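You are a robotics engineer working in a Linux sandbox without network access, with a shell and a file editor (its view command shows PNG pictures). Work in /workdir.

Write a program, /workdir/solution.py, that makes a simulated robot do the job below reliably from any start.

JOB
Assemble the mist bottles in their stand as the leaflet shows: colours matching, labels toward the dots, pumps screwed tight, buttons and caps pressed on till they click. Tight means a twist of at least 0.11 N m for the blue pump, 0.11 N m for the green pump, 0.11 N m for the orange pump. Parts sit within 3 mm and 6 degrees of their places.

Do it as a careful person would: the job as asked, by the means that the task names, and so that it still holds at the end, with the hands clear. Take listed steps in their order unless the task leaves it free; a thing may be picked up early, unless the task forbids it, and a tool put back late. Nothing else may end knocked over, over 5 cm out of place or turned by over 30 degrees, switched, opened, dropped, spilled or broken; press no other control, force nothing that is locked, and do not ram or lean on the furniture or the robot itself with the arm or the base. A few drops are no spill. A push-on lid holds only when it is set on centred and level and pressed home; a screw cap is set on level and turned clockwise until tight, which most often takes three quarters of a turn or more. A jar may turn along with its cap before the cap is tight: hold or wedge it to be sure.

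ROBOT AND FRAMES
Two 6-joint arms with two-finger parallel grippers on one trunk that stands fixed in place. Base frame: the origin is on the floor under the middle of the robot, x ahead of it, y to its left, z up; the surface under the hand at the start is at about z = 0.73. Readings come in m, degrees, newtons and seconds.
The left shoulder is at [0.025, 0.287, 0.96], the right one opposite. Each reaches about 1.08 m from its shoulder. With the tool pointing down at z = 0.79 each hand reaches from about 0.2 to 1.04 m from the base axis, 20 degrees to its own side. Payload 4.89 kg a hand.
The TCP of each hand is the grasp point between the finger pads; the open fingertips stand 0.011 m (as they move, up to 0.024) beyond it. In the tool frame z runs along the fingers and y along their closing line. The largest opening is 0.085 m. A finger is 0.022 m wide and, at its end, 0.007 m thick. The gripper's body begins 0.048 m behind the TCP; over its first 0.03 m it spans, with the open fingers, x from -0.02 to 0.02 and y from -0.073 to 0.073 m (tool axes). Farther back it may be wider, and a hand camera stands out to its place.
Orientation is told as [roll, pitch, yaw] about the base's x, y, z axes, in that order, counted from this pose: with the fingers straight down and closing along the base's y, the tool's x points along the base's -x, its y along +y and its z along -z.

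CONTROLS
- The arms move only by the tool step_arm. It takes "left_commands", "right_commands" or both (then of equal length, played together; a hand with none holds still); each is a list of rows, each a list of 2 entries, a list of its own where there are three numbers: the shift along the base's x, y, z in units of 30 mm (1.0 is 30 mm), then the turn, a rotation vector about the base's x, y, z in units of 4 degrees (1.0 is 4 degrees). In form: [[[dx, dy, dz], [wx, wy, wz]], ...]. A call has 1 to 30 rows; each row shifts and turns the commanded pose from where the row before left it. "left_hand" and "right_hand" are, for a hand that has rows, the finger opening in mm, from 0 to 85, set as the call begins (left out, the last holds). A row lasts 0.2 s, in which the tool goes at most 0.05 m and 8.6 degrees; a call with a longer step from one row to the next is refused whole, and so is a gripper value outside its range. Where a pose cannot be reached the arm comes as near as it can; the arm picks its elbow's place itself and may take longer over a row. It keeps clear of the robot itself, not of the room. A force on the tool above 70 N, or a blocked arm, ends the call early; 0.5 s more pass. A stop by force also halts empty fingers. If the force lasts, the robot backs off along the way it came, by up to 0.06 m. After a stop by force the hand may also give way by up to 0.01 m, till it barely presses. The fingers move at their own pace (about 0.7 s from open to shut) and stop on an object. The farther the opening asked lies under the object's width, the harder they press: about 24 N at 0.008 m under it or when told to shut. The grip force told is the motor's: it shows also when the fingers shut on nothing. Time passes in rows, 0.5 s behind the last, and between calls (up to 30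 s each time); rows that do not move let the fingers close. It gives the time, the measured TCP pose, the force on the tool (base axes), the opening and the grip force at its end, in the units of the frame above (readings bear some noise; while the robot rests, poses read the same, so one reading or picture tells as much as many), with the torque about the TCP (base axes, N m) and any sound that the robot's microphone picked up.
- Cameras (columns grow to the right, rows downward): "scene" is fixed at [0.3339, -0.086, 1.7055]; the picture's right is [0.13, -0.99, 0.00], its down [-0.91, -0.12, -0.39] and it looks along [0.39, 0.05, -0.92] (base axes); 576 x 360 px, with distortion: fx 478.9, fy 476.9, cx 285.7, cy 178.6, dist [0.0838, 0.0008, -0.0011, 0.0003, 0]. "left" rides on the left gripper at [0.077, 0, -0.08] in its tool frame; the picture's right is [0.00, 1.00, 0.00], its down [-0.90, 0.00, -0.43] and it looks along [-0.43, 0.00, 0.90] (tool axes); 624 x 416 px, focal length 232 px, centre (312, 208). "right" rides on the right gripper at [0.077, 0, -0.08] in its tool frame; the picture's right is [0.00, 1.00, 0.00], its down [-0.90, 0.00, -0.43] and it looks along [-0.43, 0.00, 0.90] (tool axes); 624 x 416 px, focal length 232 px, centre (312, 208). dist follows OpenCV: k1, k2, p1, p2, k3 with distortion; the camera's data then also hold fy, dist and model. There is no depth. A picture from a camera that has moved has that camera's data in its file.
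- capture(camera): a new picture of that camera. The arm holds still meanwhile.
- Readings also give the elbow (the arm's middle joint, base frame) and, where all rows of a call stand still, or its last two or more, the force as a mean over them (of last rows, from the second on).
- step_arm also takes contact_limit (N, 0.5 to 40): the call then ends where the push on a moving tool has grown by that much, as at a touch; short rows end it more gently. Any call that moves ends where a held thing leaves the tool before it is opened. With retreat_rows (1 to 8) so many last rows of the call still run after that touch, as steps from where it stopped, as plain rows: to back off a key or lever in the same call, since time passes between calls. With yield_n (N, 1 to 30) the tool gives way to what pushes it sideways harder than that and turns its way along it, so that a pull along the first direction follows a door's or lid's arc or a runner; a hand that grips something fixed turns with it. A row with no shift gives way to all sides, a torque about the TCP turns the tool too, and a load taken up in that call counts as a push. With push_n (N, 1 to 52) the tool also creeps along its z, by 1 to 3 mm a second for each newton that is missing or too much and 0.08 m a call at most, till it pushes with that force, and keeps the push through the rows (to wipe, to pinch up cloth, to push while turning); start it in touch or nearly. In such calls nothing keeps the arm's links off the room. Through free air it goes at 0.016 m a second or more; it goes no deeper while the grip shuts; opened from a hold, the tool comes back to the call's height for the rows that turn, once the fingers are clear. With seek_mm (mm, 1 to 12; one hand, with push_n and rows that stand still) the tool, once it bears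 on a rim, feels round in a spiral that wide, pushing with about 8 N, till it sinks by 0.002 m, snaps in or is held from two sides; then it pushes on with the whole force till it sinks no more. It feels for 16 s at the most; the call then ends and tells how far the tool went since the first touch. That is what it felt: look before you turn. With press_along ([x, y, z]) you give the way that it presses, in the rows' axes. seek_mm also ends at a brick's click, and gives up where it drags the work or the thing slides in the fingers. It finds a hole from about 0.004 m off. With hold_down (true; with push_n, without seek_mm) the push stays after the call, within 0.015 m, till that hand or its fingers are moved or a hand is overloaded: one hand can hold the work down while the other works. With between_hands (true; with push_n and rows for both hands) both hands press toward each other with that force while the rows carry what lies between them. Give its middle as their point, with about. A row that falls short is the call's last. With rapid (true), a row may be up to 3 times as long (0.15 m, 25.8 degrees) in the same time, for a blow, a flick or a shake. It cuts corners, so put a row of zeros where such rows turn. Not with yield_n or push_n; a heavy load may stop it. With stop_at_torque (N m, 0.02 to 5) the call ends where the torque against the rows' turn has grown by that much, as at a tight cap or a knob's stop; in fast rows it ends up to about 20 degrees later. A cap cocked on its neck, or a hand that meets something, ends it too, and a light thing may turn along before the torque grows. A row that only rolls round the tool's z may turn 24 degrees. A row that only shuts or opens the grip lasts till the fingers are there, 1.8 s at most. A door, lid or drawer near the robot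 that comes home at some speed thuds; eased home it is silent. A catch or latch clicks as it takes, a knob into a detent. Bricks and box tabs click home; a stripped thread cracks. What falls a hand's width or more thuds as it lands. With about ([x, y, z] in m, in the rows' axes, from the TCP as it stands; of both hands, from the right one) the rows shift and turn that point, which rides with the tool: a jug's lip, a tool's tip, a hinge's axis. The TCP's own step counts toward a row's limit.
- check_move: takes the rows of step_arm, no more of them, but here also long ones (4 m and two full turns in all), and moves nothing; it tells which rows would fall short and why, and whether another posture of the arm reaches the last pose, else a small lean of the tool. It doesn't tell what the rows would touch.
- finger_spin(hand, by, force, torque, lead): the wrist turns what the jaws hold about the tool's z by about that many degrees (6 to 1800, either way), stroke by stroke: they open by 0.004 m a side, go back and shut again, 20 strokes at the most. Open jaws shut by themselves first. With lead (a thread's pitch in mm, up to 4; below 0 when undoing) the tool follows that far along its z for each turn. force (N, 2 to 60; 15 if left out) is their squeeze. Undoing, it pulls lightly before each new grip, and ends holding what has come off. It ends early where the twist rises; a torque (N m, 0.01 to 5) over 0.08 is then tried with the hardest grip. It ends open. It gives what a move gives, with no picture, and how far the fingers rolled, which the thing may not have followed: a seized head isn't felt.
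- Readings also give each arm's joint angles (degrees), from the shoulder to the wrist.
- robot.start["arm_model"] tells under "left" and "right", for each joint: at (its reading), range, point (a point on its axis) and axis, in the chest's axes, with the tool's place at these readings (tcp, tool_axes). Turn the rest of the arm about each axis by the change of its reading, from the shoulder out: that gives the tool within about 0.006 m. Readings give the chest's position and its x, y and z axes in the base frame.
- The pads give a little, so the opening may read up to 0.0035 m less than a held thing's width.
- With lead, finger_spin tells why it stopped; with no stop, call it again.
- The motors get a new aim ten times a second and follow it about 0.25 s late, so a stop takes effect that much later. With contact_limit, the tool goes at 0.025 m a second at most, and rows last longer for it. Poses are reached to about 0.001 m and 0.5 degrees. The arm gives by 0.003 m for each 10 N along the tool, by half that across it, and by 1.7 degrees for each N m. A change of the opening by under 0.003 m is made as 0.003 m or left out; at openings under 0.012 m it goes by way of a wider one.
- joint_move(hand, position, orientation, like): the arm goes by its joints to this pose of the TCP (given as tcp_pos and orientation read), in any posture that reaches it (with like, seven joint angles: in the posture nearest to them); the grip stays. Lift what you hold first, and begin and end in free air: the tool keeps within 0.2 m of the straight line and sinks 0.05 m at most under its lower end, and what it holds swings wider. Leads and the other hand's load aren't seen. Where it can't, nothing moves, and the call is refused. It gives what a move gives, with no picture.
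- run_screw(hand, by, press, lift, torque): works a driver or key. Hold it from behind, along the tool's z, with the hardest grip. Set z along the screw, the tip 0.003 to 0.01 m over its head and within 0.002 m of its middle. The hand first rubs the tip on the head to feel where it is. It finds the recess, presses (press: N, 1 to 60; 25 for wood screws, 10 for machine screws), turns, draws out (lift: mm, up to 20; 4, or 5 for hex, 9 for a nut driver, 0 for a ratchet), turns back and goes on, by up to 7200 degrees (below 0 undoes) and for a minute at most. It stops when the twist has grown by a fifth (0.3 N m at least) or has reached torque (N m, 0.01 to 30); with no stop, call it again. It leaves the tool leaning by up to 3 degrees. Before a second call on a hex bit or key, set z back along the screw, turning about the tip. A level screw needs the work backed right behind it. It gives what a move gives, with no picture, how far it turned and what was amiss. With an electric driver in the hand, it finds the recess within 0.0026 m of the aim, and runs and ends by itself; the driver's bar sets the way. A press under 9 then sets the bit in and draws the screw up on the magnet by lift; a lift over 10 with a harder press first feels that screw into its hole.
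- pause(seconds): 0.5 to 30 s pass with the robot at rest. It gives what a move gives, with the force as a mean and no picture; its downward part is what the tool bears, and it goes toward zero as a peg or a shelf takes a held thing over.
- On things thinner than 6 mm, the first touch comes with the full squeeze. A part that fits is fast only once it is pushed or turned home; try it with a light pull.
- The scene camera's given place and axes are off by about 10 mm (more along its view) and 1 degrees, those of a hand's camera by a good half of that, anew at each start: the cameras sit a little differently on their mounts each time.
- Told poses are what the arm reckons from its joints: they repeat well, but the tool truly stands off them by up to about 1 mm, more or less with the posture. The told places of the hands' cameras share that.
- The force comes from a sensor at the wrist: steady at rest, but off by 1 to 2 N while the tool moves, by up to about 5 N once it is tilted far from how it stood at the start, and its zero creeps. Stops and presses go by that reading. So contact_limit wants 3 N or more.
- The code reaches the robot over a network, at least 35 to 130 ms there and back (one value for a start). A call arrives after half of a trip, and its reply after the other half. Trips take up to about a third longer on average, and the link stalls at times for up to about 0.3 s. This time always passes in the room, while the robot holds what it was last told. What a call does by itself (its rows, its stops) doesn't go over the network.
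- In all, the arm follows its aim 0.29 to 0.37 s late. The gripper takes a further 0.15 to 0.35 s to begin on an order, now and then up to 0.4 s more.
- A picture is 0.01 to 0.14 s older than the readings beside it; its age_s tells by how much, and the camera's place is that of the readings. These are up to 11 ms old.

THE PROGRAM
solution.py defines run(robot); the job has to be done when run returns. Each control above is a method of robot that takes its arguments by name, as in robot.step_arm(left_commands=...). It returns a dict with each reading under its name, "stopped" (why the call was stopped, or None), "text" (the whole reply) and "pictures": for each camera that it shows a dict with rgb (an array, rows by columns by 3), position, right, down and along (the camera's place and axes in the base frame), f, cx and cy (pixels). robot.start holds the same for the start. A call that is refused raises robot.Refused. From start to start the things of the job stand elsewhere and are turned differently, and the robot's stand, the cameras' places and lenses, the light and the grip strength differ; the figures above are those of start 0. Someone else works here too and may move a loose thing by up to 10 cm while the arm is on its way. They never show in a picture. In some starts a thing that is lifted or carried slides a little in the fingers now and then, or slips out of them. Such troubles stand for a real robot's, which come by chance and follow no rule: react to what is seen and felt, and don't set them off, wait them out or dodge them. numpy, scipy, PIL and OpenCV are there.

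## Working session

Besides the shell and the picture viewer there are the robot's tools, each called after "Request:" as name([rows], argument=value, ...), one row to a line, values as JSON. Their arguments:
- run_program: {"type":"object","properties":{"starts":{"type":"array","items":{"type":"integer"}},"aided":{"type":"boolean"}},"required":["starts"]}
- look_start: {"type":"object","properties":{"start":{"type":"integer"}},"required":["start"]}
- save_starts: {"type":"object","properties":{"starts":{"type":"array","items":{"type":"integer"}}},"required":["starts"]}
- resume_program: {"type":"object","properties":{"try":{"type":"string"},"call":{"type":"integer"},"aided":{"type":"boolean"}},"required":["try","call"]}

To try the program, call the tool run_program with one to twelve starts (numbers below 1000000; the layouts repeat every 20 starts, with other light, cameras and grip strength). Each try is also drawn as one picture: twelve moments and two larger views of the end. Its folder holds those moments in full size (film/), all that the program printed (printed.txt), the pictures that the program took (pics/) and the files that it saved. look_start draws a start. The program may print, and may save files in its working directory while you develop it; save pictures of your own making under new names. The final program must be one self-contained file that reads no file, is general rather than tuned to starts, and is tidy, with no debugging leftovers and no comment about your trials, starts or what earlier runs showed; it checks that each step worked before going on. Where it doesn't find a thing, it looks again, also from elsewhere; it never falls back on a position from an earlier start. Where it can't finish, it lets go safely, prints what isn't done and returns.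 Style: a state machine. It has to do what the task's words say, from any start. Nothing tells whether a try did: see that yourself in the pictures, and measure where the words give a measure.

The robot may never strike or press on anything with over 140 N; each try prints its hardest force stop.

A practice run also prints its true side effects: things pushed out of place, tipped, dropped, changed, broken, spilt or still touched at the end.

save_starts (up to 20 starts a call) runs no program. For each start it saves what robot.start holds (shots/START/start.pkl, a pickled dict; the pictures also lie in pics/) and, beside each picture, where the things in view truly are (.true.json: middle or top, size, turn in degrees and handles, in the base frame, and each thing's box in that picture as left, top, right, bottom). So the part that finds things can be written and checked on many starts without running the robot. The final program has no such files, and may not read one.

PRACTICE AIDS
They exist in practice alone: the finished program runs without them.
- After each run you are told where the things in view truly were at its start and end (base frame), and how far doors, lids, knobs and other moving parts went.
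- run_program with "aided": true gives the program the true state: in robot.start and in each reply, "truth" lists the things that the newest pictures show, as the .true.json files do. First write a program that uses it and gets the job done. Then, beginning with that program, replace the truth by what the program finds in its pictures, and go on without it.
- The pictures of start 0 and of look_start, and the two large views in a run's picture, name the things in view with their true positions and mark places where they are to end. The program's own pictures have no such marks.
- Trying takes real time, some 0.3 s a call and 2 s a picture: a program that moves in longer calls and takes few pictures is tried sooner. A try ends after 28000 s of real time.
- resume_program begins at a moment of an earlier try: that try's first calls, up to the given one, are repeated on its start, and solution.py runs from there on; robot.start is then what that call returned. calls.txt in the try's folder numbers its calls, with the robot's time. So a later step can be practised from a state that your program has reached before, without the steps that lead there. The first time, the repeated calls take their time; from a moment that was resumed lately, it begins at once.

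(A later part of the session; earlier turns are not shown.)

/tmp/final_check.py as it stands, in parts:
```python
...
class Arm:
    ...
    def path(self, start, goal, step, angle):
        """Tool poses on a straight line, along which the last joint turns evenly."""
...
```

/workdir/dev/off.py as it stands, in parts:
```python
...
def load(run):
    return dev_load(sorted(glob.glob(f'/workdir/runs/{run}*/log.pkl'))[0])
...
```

View /tmp/last_035_0.png

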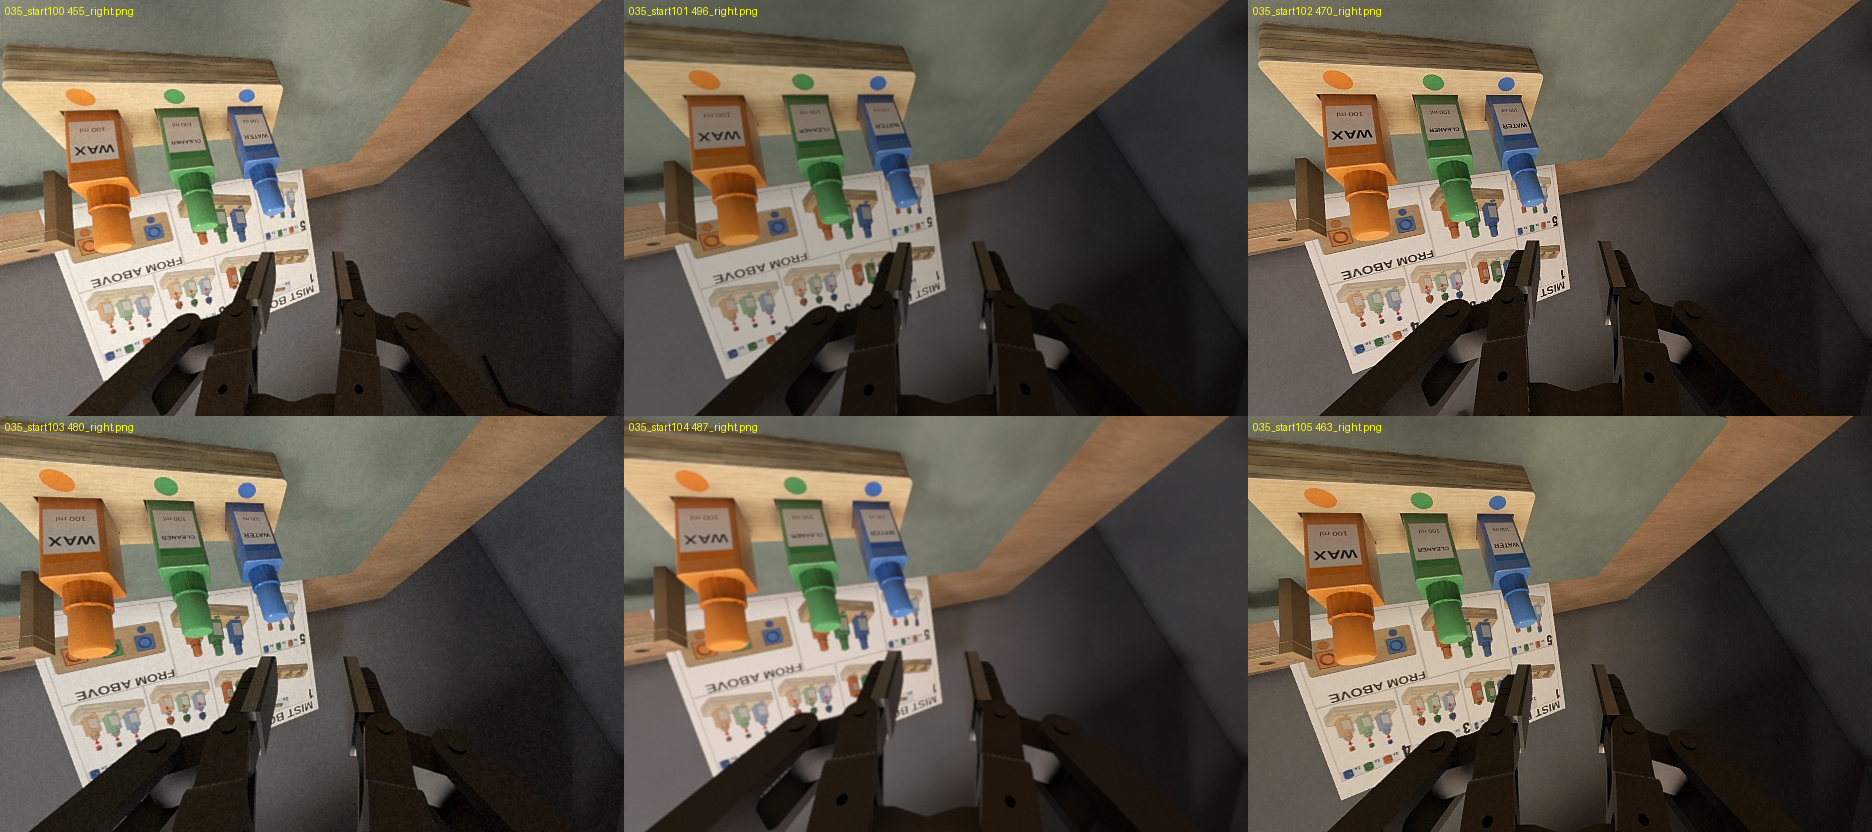

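View /tmp/last_035_1.png

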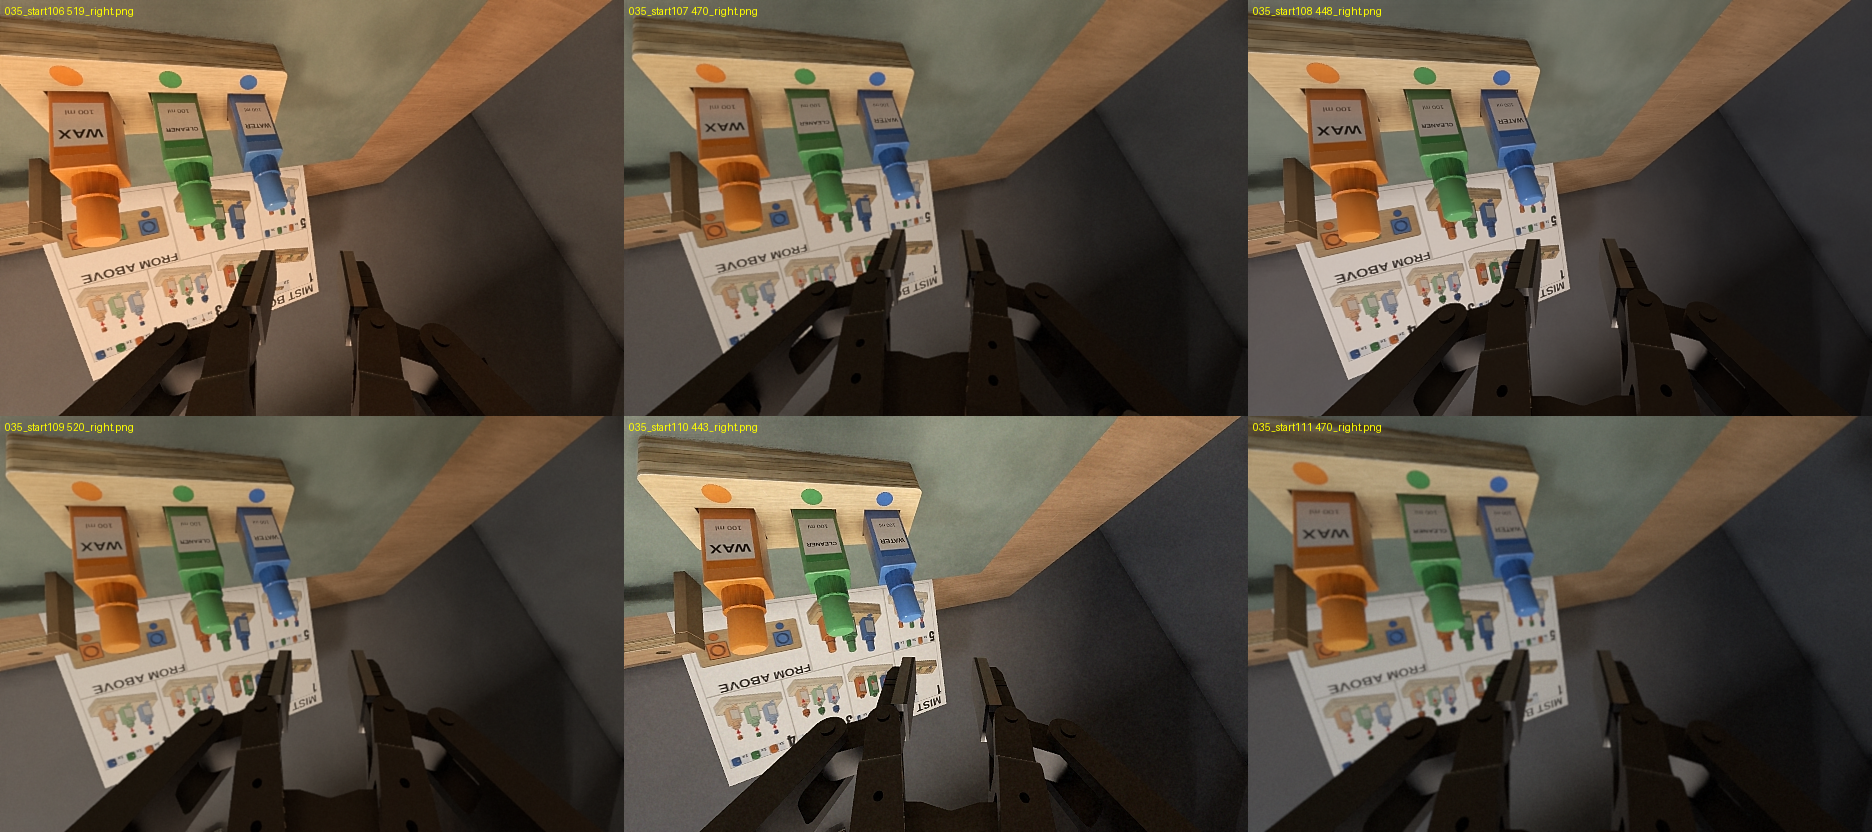

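```bash
cd /workdir; sed -n '/^class Job/,$p' solution.py | head -420
```

```text
class Job:
    """The state machine. Each state is a method that does its step and names the next state."""

    def __init__(self, robot):
        self.robot = robot
        self.world = World()
        self.arms = [Arm(robot, "left"), Arm(robot, "right")]
        self.arm = self.arms[0]       # the one at work
        self.views = []               # the pictures since a part was last moved
        self.close_views = []         # those of them that were taken for the part at hand
        self.part = None
        self.aside = False            # whether it is only to be moved out of the way
        self.plan_made = None
        self.origin = None            # its pose when it was taken
        self.doubted = ORIGIN         # where a part last got a second look before its grasp
        self.lookouts = list(LOOKOUTS)
        self.setbacks = 0
        self.stumbles = 0             # setbacks since the part was taken
        self.stuck = 0                # recoveries in a row that have failed

    # ---- moving

    def other(self, arm):
        return self.arms[arm is self.arms[0]]

    def planner(self, arm=None, failures=0):
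        arm = arm or self.arm
        return Planner(self.world, arm, self.other(arm), failures)

    def go(self, goal, opening=None, arm=None, settle=0):
        """Travel to a pose; the jaws narrow before the way and widen after it."""
        arm = arm or self.arm
        narrow = opening if opening is not None and opening < arm.opening - 3 else None
        doubt = 20 * (arm.jolts + (not self.world.slots))
        for margin in (ROUTE_MARGIN + doubt, ROUTE_MARGIN, 3.0):
            stops = self.planner(arm).route(goal, narrow or arm.opening, margin)
            if stops:
                break
        else:
            raise Setback(f"the {arm.name} arm finds no free way")
        arm.move(*stops, opening=narrow, settle=settle)
        if opening is not None and opening > arm.opening + 1:
            arm.set_jaws(opening)

    def park(self, arm):
        goal = tool_pose(np.multiply(PARKING, (1, arm.side, 1)))
        if length(place(arm.aim) - place(goal)) > 20:
            self.go(goal, arm=arm)

    def use(self, arm):
        self.park(self.other(arm))
        self.arm = arm

    def arm_near(self, point):
        return self.arm if abs(point[1]) < 60 else self.arms[int(point[1] < 0)]

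    def let_go(self, pose):
        """Open the jaws and back off along the fingers; the part stays in the given pose."""
        arm, part = self.arm, self.part
        arm.set_jaws(self.plan_made.width + PLAY)
        arm.load, arm.clicked = None, False
        part.held, part.pose, part.last_place = False, pose, place(pose)
        self.views, self.close_views = [], []
        arm.way_out = arm.aim @ shift(0, 0, -APPROACH)
        arm.back_off()

    # ---- seeing

    def snap(self, arm=None):
        """Take a picture; it also tells just where the tool stands."""
        arm = arm or self.arm
        picture = self.robot.capture(camera=arm.name)["pictures"][arm.name]
        screens = np.concatenate([self.planner(arm).other_arm(), arm.aim @ arm.load_boxes()])
        view = View(arm, picture, screens)
        arm.bias += 0.2 * (place(arm.measured()) - place(view.tool))
        arm.aim = view.tool
        self.views = self.views[-24:] + [view]
        return view

    def look_at(self, points, distances, cost, without=(), opening=40.0):
        """A picture of the points, if need be from farther off; None if there is no viewpoint."""
        opening = None if self.arm.load else min(self.arm.opening, opening)
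        planner, width = self.planner(), opening or self.arm.opening
        for more in (0, 90):
            tools = planner.viewpoints(points, np.add(distances, more), cost, width, without)
            for tool in tools[:12]:
                if planner.route(tool, width):
                    self.go(tool, opening, settle=2)
                    return self.snap()
            self.park(self.arm)
        return None

    def review(self):
        """Forget loose parts whose places are seen empty, and look for the unknown ones."""
        world = self.world
        for part in world.parts:
            if part.pose is not None and not part.mounted:
                if Finder(world, part, self.views[-1:]).is_gone(part.pose):
                    part.pose = None
        for kinds, colour in itertools.product(([BOTTLE], [PUMP, CAP, BUTTON]), COLOURS):
            finds = {part: Finder(world, part, self.views).search() for part in world.missing()
                     if part.kind in kinds and part.colour == colour}
            taken = []
            for part in sorted(finds, key=lambda part: -finds[part][0]):
                pose = finds[part][1]
                if pose is not None and any(length(place(pose) - other) < 60 for other in taken):
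                    pose = Finder(world, part, self.views).search()[1]
                if pose is not None:
                    part.pose, part.last_place = pose, place(pose)
                    taken.append(place(pose))

    def locate_stand(self):
        """Measure the stand from the front; if it has been moved, look for it."""
        world, earlier = self.world, []
        target, front = place(world.stand), world.stand[:3, :3] @ unit(Z - 1.2 * X)
        riders = [part for part in world.parts if part.mounted]
        points = carry(world.stand, ring(60, 0, 6) * (0.5, 1, 0))

        def cost(ways):
            return 4 * (1 - ways @ front) + sameness(ways, target, earlier)

        for distances in ((200, 240), (330, 380), (330, 380), (260, 330), (380, 450)):
            view = self.look_at(points, distances, cost, riders)
            if view is None:
                continue
            earlier.append(view)
            found = seek_stand(view, world.stand, world.part_boxes())[0]
            boxes = found @ inv(world.stand) @ world.part_boxes(set(world.parts) - set(riders))
            found = fit_stand([view], shift(0, 0, target[2] - found[2, 3]) @ found, boxes)[0]
            found, backing = check_stand(view, found, boxes)
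            if backing > STAND_BORNE_OUT - 0.04 * len(earlier):
                world.set_stand(found)
                return
        raise Setback("the stand is not to be found")

    def follow_stand(self, view):
        """Tell whether a picture shows the stand in its place; if not, find that place anew."""
        stand, backing = check_stand(view, self.world.stand, self.world.part_boxes())
        if backing > STAND_BORNE_OUT:
            self.world.set_stand(stand)
        else:
            self.locate_stand()
        return backing > STAND_BORNE_OUT

    def is_gripping(self):
        return abs(self.arm.jaw_gap() - self.plan_made.width + 1) < 3.8

    def check_grip(self):
        if not self.is_gripping():
            raise Setback(f"the {self.part.name} is not in the hand")

    def follow_load(self, view):
        """Notice whether the part has slid in the fingers, along its weight as it was carried."""
        self.check_grip()
        part, pose = self.part, view.tool @ self.arm.hold
        down = -unit(pose[:3, :3] @ self.origin[2, :3] + Z)
        way = Finder(self.world, part, [view.of_load(part.colour)]).slide(pose, down)
        if way:
            print(f"The {part.name} has slid in the fingers.")
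            self.arm.hold = inv(view.tool) @ frame(way * down) @ pose
            # A button or a cap may have tilted as well, and has to go on level.
            self.plan_made = self.plan_made._replace(
                hold=self.arm.hold, direct=self.plan_made.direct and not part.kind.bore)

    def hover(self, target, rise):
        """Bring the part to wait above a target, which is asked for anew after each picture."""
        arm, stand_seen = self.arm, not self.plan_made.direct
        for _ in range(6):
            self.go(shift(0, 0, rise) @ target() @ inv(arm.hold), settle=2)
            view = self.snap()
            self.follow_load(view)
            if not stand_seen:
                self.follow_stand(view)
                stand_seen = True
            above = shift(0, 0, rise) @ target() @ inv(arm.hold)
            if length(place(above) - place(arm.aim)) < 4 and angle_between(above, arm.aim) < 3:
                return above
        raise Setback(f"the {self.part.name} does not come to rest over its place")

    # ---- the states

    def find_board(self):
        if not self.lookouts:
            print("The board and the stand were not found.")
            return State.FINISH
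        lookout, self.views = self.lookouts.pop(0), []
        for arm in self.arms:
            arm.move(shift(0, 0, max(0, 1000 - arm.aim[2, 3])) @ arm.aim,
                     tool_pose(np.multiply(lookout, (1, arm.side, 1))), settle=2)
            self.snap(arm)
        self.world.board = find_board(self.views)
        if self.world.board is None:
            return State.FIND_BOARD
        for view in self.views:
            view.arm.board_colour = board_colour(view, self.world.board)
        level = self.world.board[2, 3] + STAND_HEIGHT
        stand, backing = max((find_stand(view, level) for view in self.views),
                             key=lambda fit: fit[1])
        if backing < 0.35:
            return State.FIND_BOARD
        self.world.stand = shift(0, 0, level - stand[2, 3]) @ stand
        return State.CALIBRATE

    def calibrate(self):
        """Find out from views of the stand how each camera sits on its hand."""
        world = self.world
        for arm in self.arms:
            self.use(arm)
            for yaw, pitch, roll, aside in CALIBRATION_VIEWS:
                attitude = tool_pose(ORIGIN, yaw * arm.side, pitch, roll * arm.side)
                sight = unit(np.array([aside * arm.side, -0.3, 1]))
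                spots = carry(attitude @ CAMERA, np.arange(180, 380, 15)[:, None] * sight)
                tools = frame(place(world.stand) - spots) @ attitude
                tools = tools[arm.reaches(tools)]
                tools = tools[self.planner().is_free(tools, arm.opening, 20.0)]
                if len(tools) and self.planner().route(tools[0], arm.opening):
                    self.go(tools[0], settle=2)
                    self.snap()
            views = [view for view in self.views if view.arm is arm]
            stand, agreeing = calibrate(arm, views, world.stand)
            if agreeing < 5:
                arm.mount = np.eye(4)
                return State.FIND_BOARD
            if arm is self.arms[0]:
                world.stand = stand
            elif length(place(world.stand) - place(stand)) < 6:
                arm.offset = arm.offset + place(world.stand) - place(stand)
        world.slots = read_dots(self.views, world.stand)
        world.board[2, 3] = world.stand[2, 3] - STAND_HEIGHT
        world.board = fit_board(self.views, world.board, world.fixtures())[0]
        self.review()
        return State.SURVEY

    def survey(self):
        """Look wherever a missing part may lie unseen, the likeliest places first."""
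        world = self.world
        grid = place(shift(*np.mgrid[-330:211:20, -470:471:20], 0))
        cells = carry(world.board, grid)
        cells[..., 2] = world.height(cells.reshape(-1, 3)).reshape(grid.shape[:2]) + 7
        odds = np.exp(-length((np.abs(grid[..., :2]) - BOARD_HALF).clip(0)) / 150)
        odds[hidden(cells + 60 * Z, cells, world.fixtures()[len(RACK):])] = 0

        def nearness(part):
            if part.last_place is None:
                return 1.0
            return 0.05 + np.exp(-(length((cells - part.last_place)[..., :2]) / 130) ** 2)

        def cost(ways):
            return 2 * (1 - ways[:, 2]) + sameness(ways, target, earlier)

        for _ in range(12):
            if not world.missing():
                break
            chance = odds * sum(map(nearness, world.missing()))
            for view in self.views:
                chance *= 1 - 0.8 * view.sees(cells, world.things()) * ramp(
                    length(cells - view.eye), 480, 330)
            best = np.unravel_index((chance * gaussian_filter(chance, 3)).argmax(), chance.shape)
            target = cells[best]
            odds[length(cells - target) < 30] *= 0.3
            self.use(self.arm_near(target))
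            earlier = [view for view in self.views if view.sees(target[None], world.things())[0]]
            if not self.look_at(target + ring(6, 0, 4), (270, 330), cost, opening=FULL_OPENING):
                odds[length(cells - target) < 60] = 0
            self.review()
        for part in world.missing():
            print(f"The {part.name} was not found.")
            part.attempts += MAX_ATTEMPTS // 3 + 1
            if part.last_place is not None and part in world.due(part.kind):
                part.pose = world.seat(part)      # to be looked for there, too
        return State.CHOOSE

    def choose(self):
        """Take up the next part in the leaflet's order."""
        world = self.world
        self.close_views, self.aside = [], False
        for kind in KINDS:
            due = world.due(kind)
            if any(part.pose is None for part in due):
                return State.SURVEY
            if due:
                self.part = min(due, key=lambda part: (
                    part.attempts, length(place(part.pose) - place(world.stand) + 150 * X)))
                return State.SCREW if self.part.mounted else State.LOOK
            if any(part.kind is kind and part.done and not part.inspected for part in world.parts):
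                return State.INSPECT
        return State.FINISH

    def look(self):
        """Measure the part from close by, and see where its label or its hole is."""
        world, part = self.world, self.part
        if not self.close_views:
            self.use(self.arm_near(place(part.pose)))
        unseen = Finder(world, part, self.close_views).orient(part.pose)[2]

        def cost(ways):
            return (((np.degrees(np.arcsin(ways[:, 2])) - 48) / 25) ** 2
                    + sameness(ways, place(part.pose), self.close_views)
                    - 2 * ramp(ways @ unseen.T, 0.2, 0.6).sum(1))

        distances = (170, 210) if part.kind is BOTTLE else (120, 150, 190)
        view = self.look_at(carry(part.pose, part.kind.points[::4]), distances, cost, [part])
        if view is None or Finder(world, part, [view]).is_gone(part.pose):
            return self.lose_sight([part])
        self.close_views.append(view)
        finder = Finder(world, part, self.close_views)
        pose, backing = finder.fit(place(part.pose), SLIDE_AND_RISE)
        pose, sure, _ = finder.orient(pose)
        if len(self.close_views) > 1:
            pose, backing = refine(pose, SLIDE_AND_RISE, finder.measure, (2,))
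        if backing > BORNE_OUT:
            part.pose, part.last_place = pose, place(pose)
        if len(self.close_views) < (2 if backing > WELL_BORNE_OUT and sure > 0.8 else 4):
            return State.LOOK
        if backing > BORNE_OUT:
            return State.PLAN
        return self.lose_sight([other for other in world.parts
                                if other.colour == part.colour and not other.mounted])

    def lose_sight(self, parts):
        print(f"The {self.part.name} is not where it was seen.")
        self.part.attempts += 1
        for part in parts:
            part.pose = None
        self.views = self.views[-1:]
        self.review()
        return State.CHOOSE

    def plan(self):
        """Choose a grasp; where there is none, try the other arm, and then make room."""
        world, part = self.world, self.part
        part.attempts += 1
        if part.attempts > MAX_ATTEMPTS:
            return State.CHOOSE
        if world.is_perched(part, part.pose):
            return State.PRESS
        for arm in (self.arm, self.other(self.arm)):
            if arm is not self.arm:
                self.use(arm)
            self.plan_made = self.planner(arm, part.attempts - 1).plan(part, self.aside)
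            if self.plan_made:
                return State.PICK
        print(f"There is no room to take the {part.name}.")
        near = [other for other in world.parts if other is not part and not other.mounted
                and other.pose is not None and other.kind is not PUMP
                and length(place(other.pose) - place(part.pose)) < 90]
        if part.attempts > 3 and near and not self.aside:
            self.part = min(near, key=lambda other: length(place(other.pose) - place(part.pose))
                            + 20 * other.attempts)
            self.close_views, self.aside = [], True
            return State.LOOK
        return State.CHOOSE

    def pick(self):
        arm, part, plan = self.arm, self.part, self.plan_made
        self.go(part.pose @ inv(plan.hold) @ shift(0, 0, -APPROACH), plan.opening, settle=2)
        pose, backing = Finder(self.world, part, [self.snap()]).follow(part.pose)
        doubt = backing is not None and (backing < BORNE_OUT or length(place(pose - part.pose)) > 4)
        if doubt and length(place(part.pose) - self.doubted) > 5:
            print(f"The {part.name} may have moved.")
            self.close_views, self.doubted = [], place(part.pose)
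            return State.LOOK
        part.pose = pose = part.pose if doubt and backing < BORNE_OUT else pose
        goal = pose @ inv(plan.hold)
        arm.way_out = goal @ shift(0, 0, -APPROACH)
        arm.move(goal @ shift(0, 0, -APPROACH + 12))
        left = arm.feel(goal)
        if left > 2.5:
            raise Setback(f"the fingers met something on their way to the {part.name}")
        if left:
            arm.move(arm.aim @ shift(0, 0, -0.7))
        arm.set_jaws(plan.width - SQUEEZE)
        self.check_grip()
        view = self.snap()
        arm.load, arm.hold, arm.clicked = part, plan.hold.copy(), False
        self.origin, self.stumbles = pose, 0
        arm.hold[[0, 2], 3] = place(inv(view.tool) @ pose)[[0, 2]]
        part.held, part.laid, part.pose, self.views = True, False, None, []
        arm.way_out = arm.aim @ shift(0, 0, -plan.draw)
        arm.back_off()
        self.check_grip()
        return State.FIT if plan.direct else State.SET_DOWN

    def set_down(self):
        """Stand or lay the part on a free spot; failing that, put it back where it was."""
        arm, part, rise = self.arm, self.part, 2 * HOVER
        self.plan_made = self.plan_made._replace(direct=False)
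        self.follow_load(self.snap())
        target = self.planner().resting_place(part, self.plan_made.hold, self.plan_made.width)
        if target is None:
            target, rise = self.origin, self.plan_made.draw
        arm.way_out = above = self.hover(lambda: target, rise)
        arm.move(above)
        left = arm.feel(shift(0, 0, -rise - 3) @ above, step=2.5)
        if left > 9 and self.stumbles < 2:
            raise Setback(f"the {part.name} met something on its way down")
        part.laid = target is not self.origin
        self.let_go(arm.aim @ arm.hold)
        return State.CHOOSE if self.aside or part.attempts >= MAX_ATTEMPTS else State.LOOK

    def fit(self):
        """Lower the part onto its seat, and press a button or a cap till it clicks."""
        world, arm, part, kind = self.world, self.arm, self.part, self.part.kind
        end = self.planner().seat_tool(part, arm.hold, self.plan_made.width)
        if end is None:
            print(f"The {part.name} cannot be seated as it is held.")
            return State.SET_DOWN
        spin = inv(world.seat(part)) @ end[0] @ arm.hold
        rise = kind.entry + HOVER
        above = self.hover(lambda: world.seat(part) @ spin, rise)
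        if not self.plan_made.direct:
            return State.SET_DOWN
        arm.way_out = above
        arm.move(above, settle=1)
        if not self.lower(shift(0, 0, -rise - 2) @ above):
            self.plan_made = self.plan_made._replace(direct=kind is PUMP and not self.stumbles)
            raise Setback(f"the {part.name} does not go on")
        return self.leave_seated()

    def lower(self, goal):
```

```bash
cd /workdir; sed -n '/^class Job/,$p' solution.py | sed -n '420,640p'
```

```text
    def lower(self, goal):
        """Feel the way down to the seat; tell whether the part has got there."""
        arm, kind = self.arm, self.part.kind
        # A bottle that stops well inside its pocket stands on the bottom, and has only slid.
        home = kind.entry / 2 if kind is BOTTLE else 5.5
        left = arm.feel(shift(0, 0, 22) @ goal) if kind.entry > 28 else 0
        left = left + 22 if left else arm.feel(goal, step=2.0)
        if left > home and not arm.clicked:
            arm.push(8.0, seek_mm=4)
            left = arm.feel(frame((*place(arm.aim)[:2], goal[2, 3]), goal[:3, :3]), step=2.0)
        if self.world.is_perched(self.part, arm.aim @ arm.hold):
            arm.push_till_click()
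        return arm.clicked or not kind.bore and left <= home and self.is_gripping()

    def leave_seated(self):
        part = self.part
        part.mounted, part.turned, part.done = True, 0.0, part.kind is not PUMP
        self.let_go(self.world.seat(part))
        return State.CHOOSE if part.done else State.SCREW

    def press(self):
        """Press home a button or a cap that sits loose on its seat, with the shut fingers."""
        arm, part = self.arm, self.part
        seat = self.world.seat(part)
        goal = seat @ tool_pose(Z * (part.kind.half_length + fingertip(0.0) - 2))
        self.go(goal @ shift(0, 0, -APPROACH), 0.0, settle=1)
        arm.way_out, arm.clicked = arm.aim, False
        left = arm.feel(goal, step=2.0)
        if left > part.kind.entry + 2:
            raise Setback(f"the fingers met something on their way to the {part.name}")
        arm.push_till_click()
        part.mounted, part.done, part.pose, self.views = True, True, seat, []
        arm.back_off()
        return State.CHOOSE

    def screw(self):
        """One hand holds the stand down while the other turns the pump until it is tight."""
        world, part = self.world, self.part
        part.attempts += 1
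        self.reach_for_pump()
        arm, helper, again = self.arm, self.other(self.arm), part.turned > 0
        self.brace(helper)
        if again:
            # It may have gone on askew. Undoing it also lifts the bottle a little.
            before = place(arm.aim)
            arm.screw(-180, 2 * TIGHT_TORQUE)
            arm.feel(frame(before, arm.aim[:3, :3]), step=2.0)
        for _ in range(3):
            turned, tight = arm.screw(1.5 * THREAD_TURN, TIGHT_TORQUE)
            part.turned += turned
            if tight:
                break
        else:
            raise Setback(f"the {part.name} does not get tight")
        if part.turned < 0.85 * THREAD_TURN and not again:
            raise Setback(f"the {part.name} gets tight too soon")
        part.done = True
        part.pose = world.seat(part)
        arm.set_jaws(2 * PUMP.radius + PLAY)
        arm.way_out = arm.aim @ shift(0, 0, -APPROACH)
        arm.back_off()
        helper.back_off()
        self.views = []
        return State.CHOOSE

    def reach_for_pump(self):
        """Put the open fingers round a pump that sits loose on its bottle."""
        world, part, width = self.world, self.part, 2 * PUMP.radius
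        self.use(self.arm_near(place(part.pose)))
        arm = self.arm
        self.locate_stand()
        finder = Finder(world, part, self.views[-1:])
        pose, backing = max((finder.follow(shift(0, 0, -down) @ part.pose, rise=6.0)
                             for down in ((0, THREAD_TRAVEL) if part.turned else (0,))),
                            key=lambda fit: fit[1] or 0)
        if backing is not None and backing < BORNE_OUT:
            part.mounted = False
            raise Setback(f"the {part.name} is not on its bottle")
        rise = pose[2, 3] - part.pose[2, 3]
        reach = fingertip(width) - PUMP.grip[1] + 0.5 + rise * (abs(rise) > 2)
        goal = world.seat(part) @ tool_pose(Z * reach)
        self.go(goal @ shift(0, 0, -APPROACH), width + PLAY, settle=1)
        arm.way_out = arm.aim
        if arm.feel(goal) > 2.5:
            raise Setback(f"the fingers met something on their way to the {part.name}")

    def brace(self, helper):
        planner = self.planner(helper)
        for tool in planner.bracing_tools()[:10]:
            above = shift(0, 0, 12) @ tool
            outside = shift(0, 0, 25) @ tool @ shift(0, 0, -APPROACH)
            if planner.route(outside, BRACING_OPENING):
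                self.go(outside, BRACING_OPENING, helper)
                helper.way_out = outside
                helper.move(above)
                left = helper.feel(shift(0, 0, -6) @ tool, step=2.5)
                if not 0 < left < 11:
                    raise Setback("the fingers do not meet the stand's top")
                helper.push(BRACING_FORCE, hold_down=True)
                return
        raise Setback("there is no room to hold the stand")

    def inspect(self):
        """See from the front that the topmost parts sit right; take up again any that doesn't."""
        world, earlier = self.world, []
        self.use(self.arm)
        mounted = [part for part in world.parts if part.mounted]
        doubtful = {part: None for part in mounted if part.done and not part.inspected}
        while doubtful and len(earlier) < 3:
            points = np.array([place(part.pose) for part in mounted])
            front = world.stand[:3, :3] @ unit(np.array([-0.85, 0, 0.5]))
            view = self.look_at(points, (220, 270), lambda ways: 12 * (1 - ways @ front)
                                + 2 * sameness(ways, points.mean(0), earlier), mounted)
            if view is None:
                raise Setback("the stand cannot be seen from the front")
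            earlier.append(view)
            if not self.follow_stand(view):
                view = self.views[-1]
            for part in list(doubtful):
                part.inspected, doubtful[part] = Finder(world, part, [view]).inspect()
                if part.inspected:
                    del doubtful[part]
        for part, pose in doubtful.items():
            print(f"The {part.name} does not sit right.")
            part.attempts += 3
            part.done, part.mounted = False, part.kind is PUMP and pose is not None
            part.pose, part.last_place = pose, place(part.pose)
        return State.CHOOSE

    def recover(self):
        """Get the hands clear after a setback, and go on from what is then the case."""
        arm, part, dropped = self.arm, self.part, False
        if part:
            part.attempts += 1
        arm.step(arm.aim[None])
        if arm.load and arm.clicked:
            return self.leave_seated()
        if arm.load and self.world.is_perched(part, arm.aim @ arm.hold):
            # It may be wedged, and would then lift its bottle out of the stand.
            self.let_go(self.world.seat(part))
            return State.LOOK
        if arm.load and not self.is_gripping():
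            print(f"The {part.name} has slipped out of the fingers.")
            seat, here = self.world.seat(part), place(arm.aim @ arm.hold)
            part.pose = seat if length((here - place(seat))[:2]) < 30 else None
            arm.load, part.held, part.last_place = None, False, here
            self.views, self.close_views, dropped = [], [], True
        if arm.way_out is not None and not arm.load:
            arm.set_jaws(max(self.plan_made.opening, arm.jaw_gap()))
        for either in (arm, self.other(arm)):
            either.back_off()
        if dropped and part.pose is not None:
            return State.LOOK
        if not arm.load:
            return State.CHOOSE if self.world.slots else State.FIND_BOARD
        patient = self.stumbles < 3 and part.attempts < MAX_ATTEMPTS
        return State.FIT if self.plan_made.direct and patient else State.SET_DOWN

    def after_setback(self, state):
        """After too many setbacks all parts are given up, so that a held one is put down."""
        self.setbacks += 1
        self.stumbles += 1
        self.stuck = self.stuck + 1 if state is State.RECOVER else 0
        for arm in self.arms if self.stuck > 2 else ():
            arm.way_out = None
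        if sum(arm.jolts for arm in self.arms) >= MAX_JOLTS:
            self.setbacks = max(self.setbacks + 2, MAX_SETBACKS)
        if self.setbacks >= MAX_SETBACKS:
            for part in self.world.parts:
                part.attempts, part.inspected = MAX_ATTEMPTS, True
        if state is State.FINISH:
            return None
        return State.RECOVER if self.setbacks < MAX_SETBACKS + 5 else State.FINISH

    def finish(self):
        undone = [part.name for part in self.world.parts if not part.done]
        print("Not done: " + ", ".join(undone) if undone else "All three bottles are assembled.")
        if self.arm.load:
            self.arm.feel(shift(0, 0, TABLE_Z - self.arm.aim[2, 3]) @ self.arm.aim)
            self.let_go(self.arm.aim @ self.arm.hold)
        if self.world.slots:
            for arm in (self.arm, self.other(self.arm)):
                self.park(arm)


def run(robot):
    job, state = Job(robot), State.FIND_BOARD
    while state:
        try:
            state = getattr(job, state.name.lower())()
        except Exception as setback:
            print(f"{state.name}: {setback}")
            state = job.after_setback(state)
```

```bash
cd /workdir/runs; cat 035_start100/pics/455_right.json | head -c 600; echo; cat > /tmp/insp.py <<'EOF'
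import sys,glob,os,json
import numpy as np
for d in sorted(glob.glob(f'/workdir/runs/{sys.argv[1]}_start*')):
    ps=sorted(glob.glob(d+'/pics/*.json'), key=lambda p:int(os.path.basename(p).split('_')[0]))
    ps=[p for p in ps if 'true' not in p]
    js=[json.load(open(p)) for p in ps]
    last=js[-1]
    out=[]
    for p,j in zip(ps,js):
        if np.linalg.norm(np.subtract(j['position'],last['position']))<0.06 and np.dot(j['along'],last['along'])>0.95:
            out.append(os.path.basename(p)[:-5])
    print(os.path.basename(d),len(ps),out)
EOF
python /tmp/insp.py 035
```

```text
{"position": [0.4842, -0.0017, 0.96], "right": [-0.3258, 0.8832, 0.3374], "down": [0.3766, -0.2061, 0.9032], "along": [0.8672, 0.4213, -0.2654], "f": 231.8, "cx": 312.0, "cy": 208.0, "age_s": 0.048}
035_start100 112 ['290_right', '455_right']
035_start101 126 ['496_right']
035_start102 120 ['226_right', '326_right', '470_right']
035_start103 122 ['314_right', '480_right']
035_start104 126 ['342_right', '487_right']
035_start105 117 ['313_right', '463_right']
035_start106 136 ['250_right', '318_right', '519_right']
035_start107 124 ['291_right', '470_right']
035_start108 114 ['282_right', '448_right']
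035_start109 133 ['373_right', '520_right']
035_start110 108 ['296_right', '443_right']
035_start111 121 ['305_right', '470_right']
```

```bash
cd /workdir/runs; cat > /tmp/insp2.py <<'EOF'
import sys,glob,os,json
import numpy as np
from PIL import Image, ImageDraw
run=sys.argv[1]
for s in sys.argv[2:]:
    d=f'/workdir/runs/{run}_start{s}'
    ps=sorted(glob.glob(d+'/pics/*.json'), key=lambda p:int(os.path.basename(p).split('_')[0]))
    ps=[p for p in ps if 'true' not in p]
    js=[json.load(open(p)) for p in ps]
    print(s,[(os.path.basename(p)[:-5],np.round(j['along'],1).tolist()) for p,j in zip(ps,js) if j['along'][0]>0.7 and j['along'][2]>-0.6 and int(os.path.basename(p).split('_')[0])>280])
EOF
python /tmp/insp2.py 035 100 102 103 105 108 111
```

```text
100 [('290_right', [0.9, 0.4, -0.3]), ('366_right', [0.9, -0.0, -0.3]), ('414_right', [0.7, -0.4, -0.5]), ('418_right', [0.8, -0.0, -0.6]), ('422_right', [0.8, 0.0, -0.6]), ('424_right', [0.8, 0.0, -0.6]), ('455_right', [0.9, 0.4, -0.3])]
102 [('288_right', [0.9, 0.0, -0.3]), ('308_right', [0.7, -0.4, -0.5]), ('326_right', [0.9, 0.4, -0.3]), ('329_right', [0.8, 0.0, -0.5]), ('383_right', [0.8, -0.0, -0.6]), ('431_right', [0.7, 0.4, -0.5]), ('435_right', [0.8, -0.0, -0.6]), ('439_right', [0.8, -0.0, -0.6]), ('441_right', [0.8, -0.0, -0.6]), ('470_right', [0.9, 0.4, -0.3])]
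103 [('314_right', [0.9, 0.4, -0.3]), ('351_right', [0.8, -0.5, -0.3]), ('398_right', [0.7, 0.4, -0.5]), ('403_right', [0.9, -0.0, -0.4]), ('407_right', [0.9, -0.0, -0.5]), ('409_right', [0.9, -0.0, -0.5]), ('480_right', [0.9, 0.4, -0.3])]
105 [('313_right', [0.9, 0.4, -0.3]), ('315_right', [0.7, 0.4, -0.5]), ('357_right', [0.7, 0.4, -0.5]), ('373_right', [0.8, 0.0, -0.6]), ('421_right', [0.8, 0.0, -0.5]), ('425_right', [0.7, -0.4, -0.6]), ('430_right', [0.7, -0.4, -0.6]), ('432_right', [0.7, -0.4, -0.6]), ('463_right', [0.9, 0.4, -0.3])]
108 [('282_right', [0.9, 0.4, -0.3]), ('284_right', [0.8, 0.5, -0.3]), ('297_right', [0.8, 0.0, -0.6]), ('358_right', [0.9, 0.0, -0.3]), ('388_right', [0.9, -0.4, -0.3]), ('406_right', [0.7, -0.4, -0.5]), ('448_right', [0.9, 0.4, -0.3])]
111 [('284_right', [0.9, -0.0, -0.3]), ('305_right', [0.9, 0.4, -0.3]), ('307_right', [0.9, 0.0, -0.3]), ('313_right', [0.8, 0.4, -0.5]), ('317_right', [0.8, 0.4, -0.5]), ('319_right', [0.8, 0.4, -0.5]), ('350_right', [0.7, 0.4, -0.5]), ('369_right', [0.7, 0.4, -0.5]), ('373_right', [0.8, 0.0, -0.6]), ('378_right', [0.8, 0.0, -0.6]), ('380_right', [0.8, 0.0, -0.6]), ('441_right', [0.8, -0.5, -0.3]), ('470_right', [0.9, 0.4, -0.3])]
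```

```bash
cd /workdir/runs; python - <<'EOF'
from PIL import Image, ImageDraw
L=[(100,366),(102,326),(103,351),(105,357),(108,358),(111,350),(102,383),(103,398),(105,373),(111,369),(105,313),(111,307)]
out=Image.new('RGB',(624*3,416*4))
for i,(s,n) in enumerate(L):
    im=Image.open(f'035_start{s}/pics/{n:03d}_right.png').convert('RGB').rotate(180)
    ImageDraw.Draw(im).text((5,5),f'{s} {n}',fill=(255,255,0))
    out.paste(im,((i%3)*624,(i//3)*416))
out.save('/tmp/btn.png')
EOF
```

```text
(no output)
```

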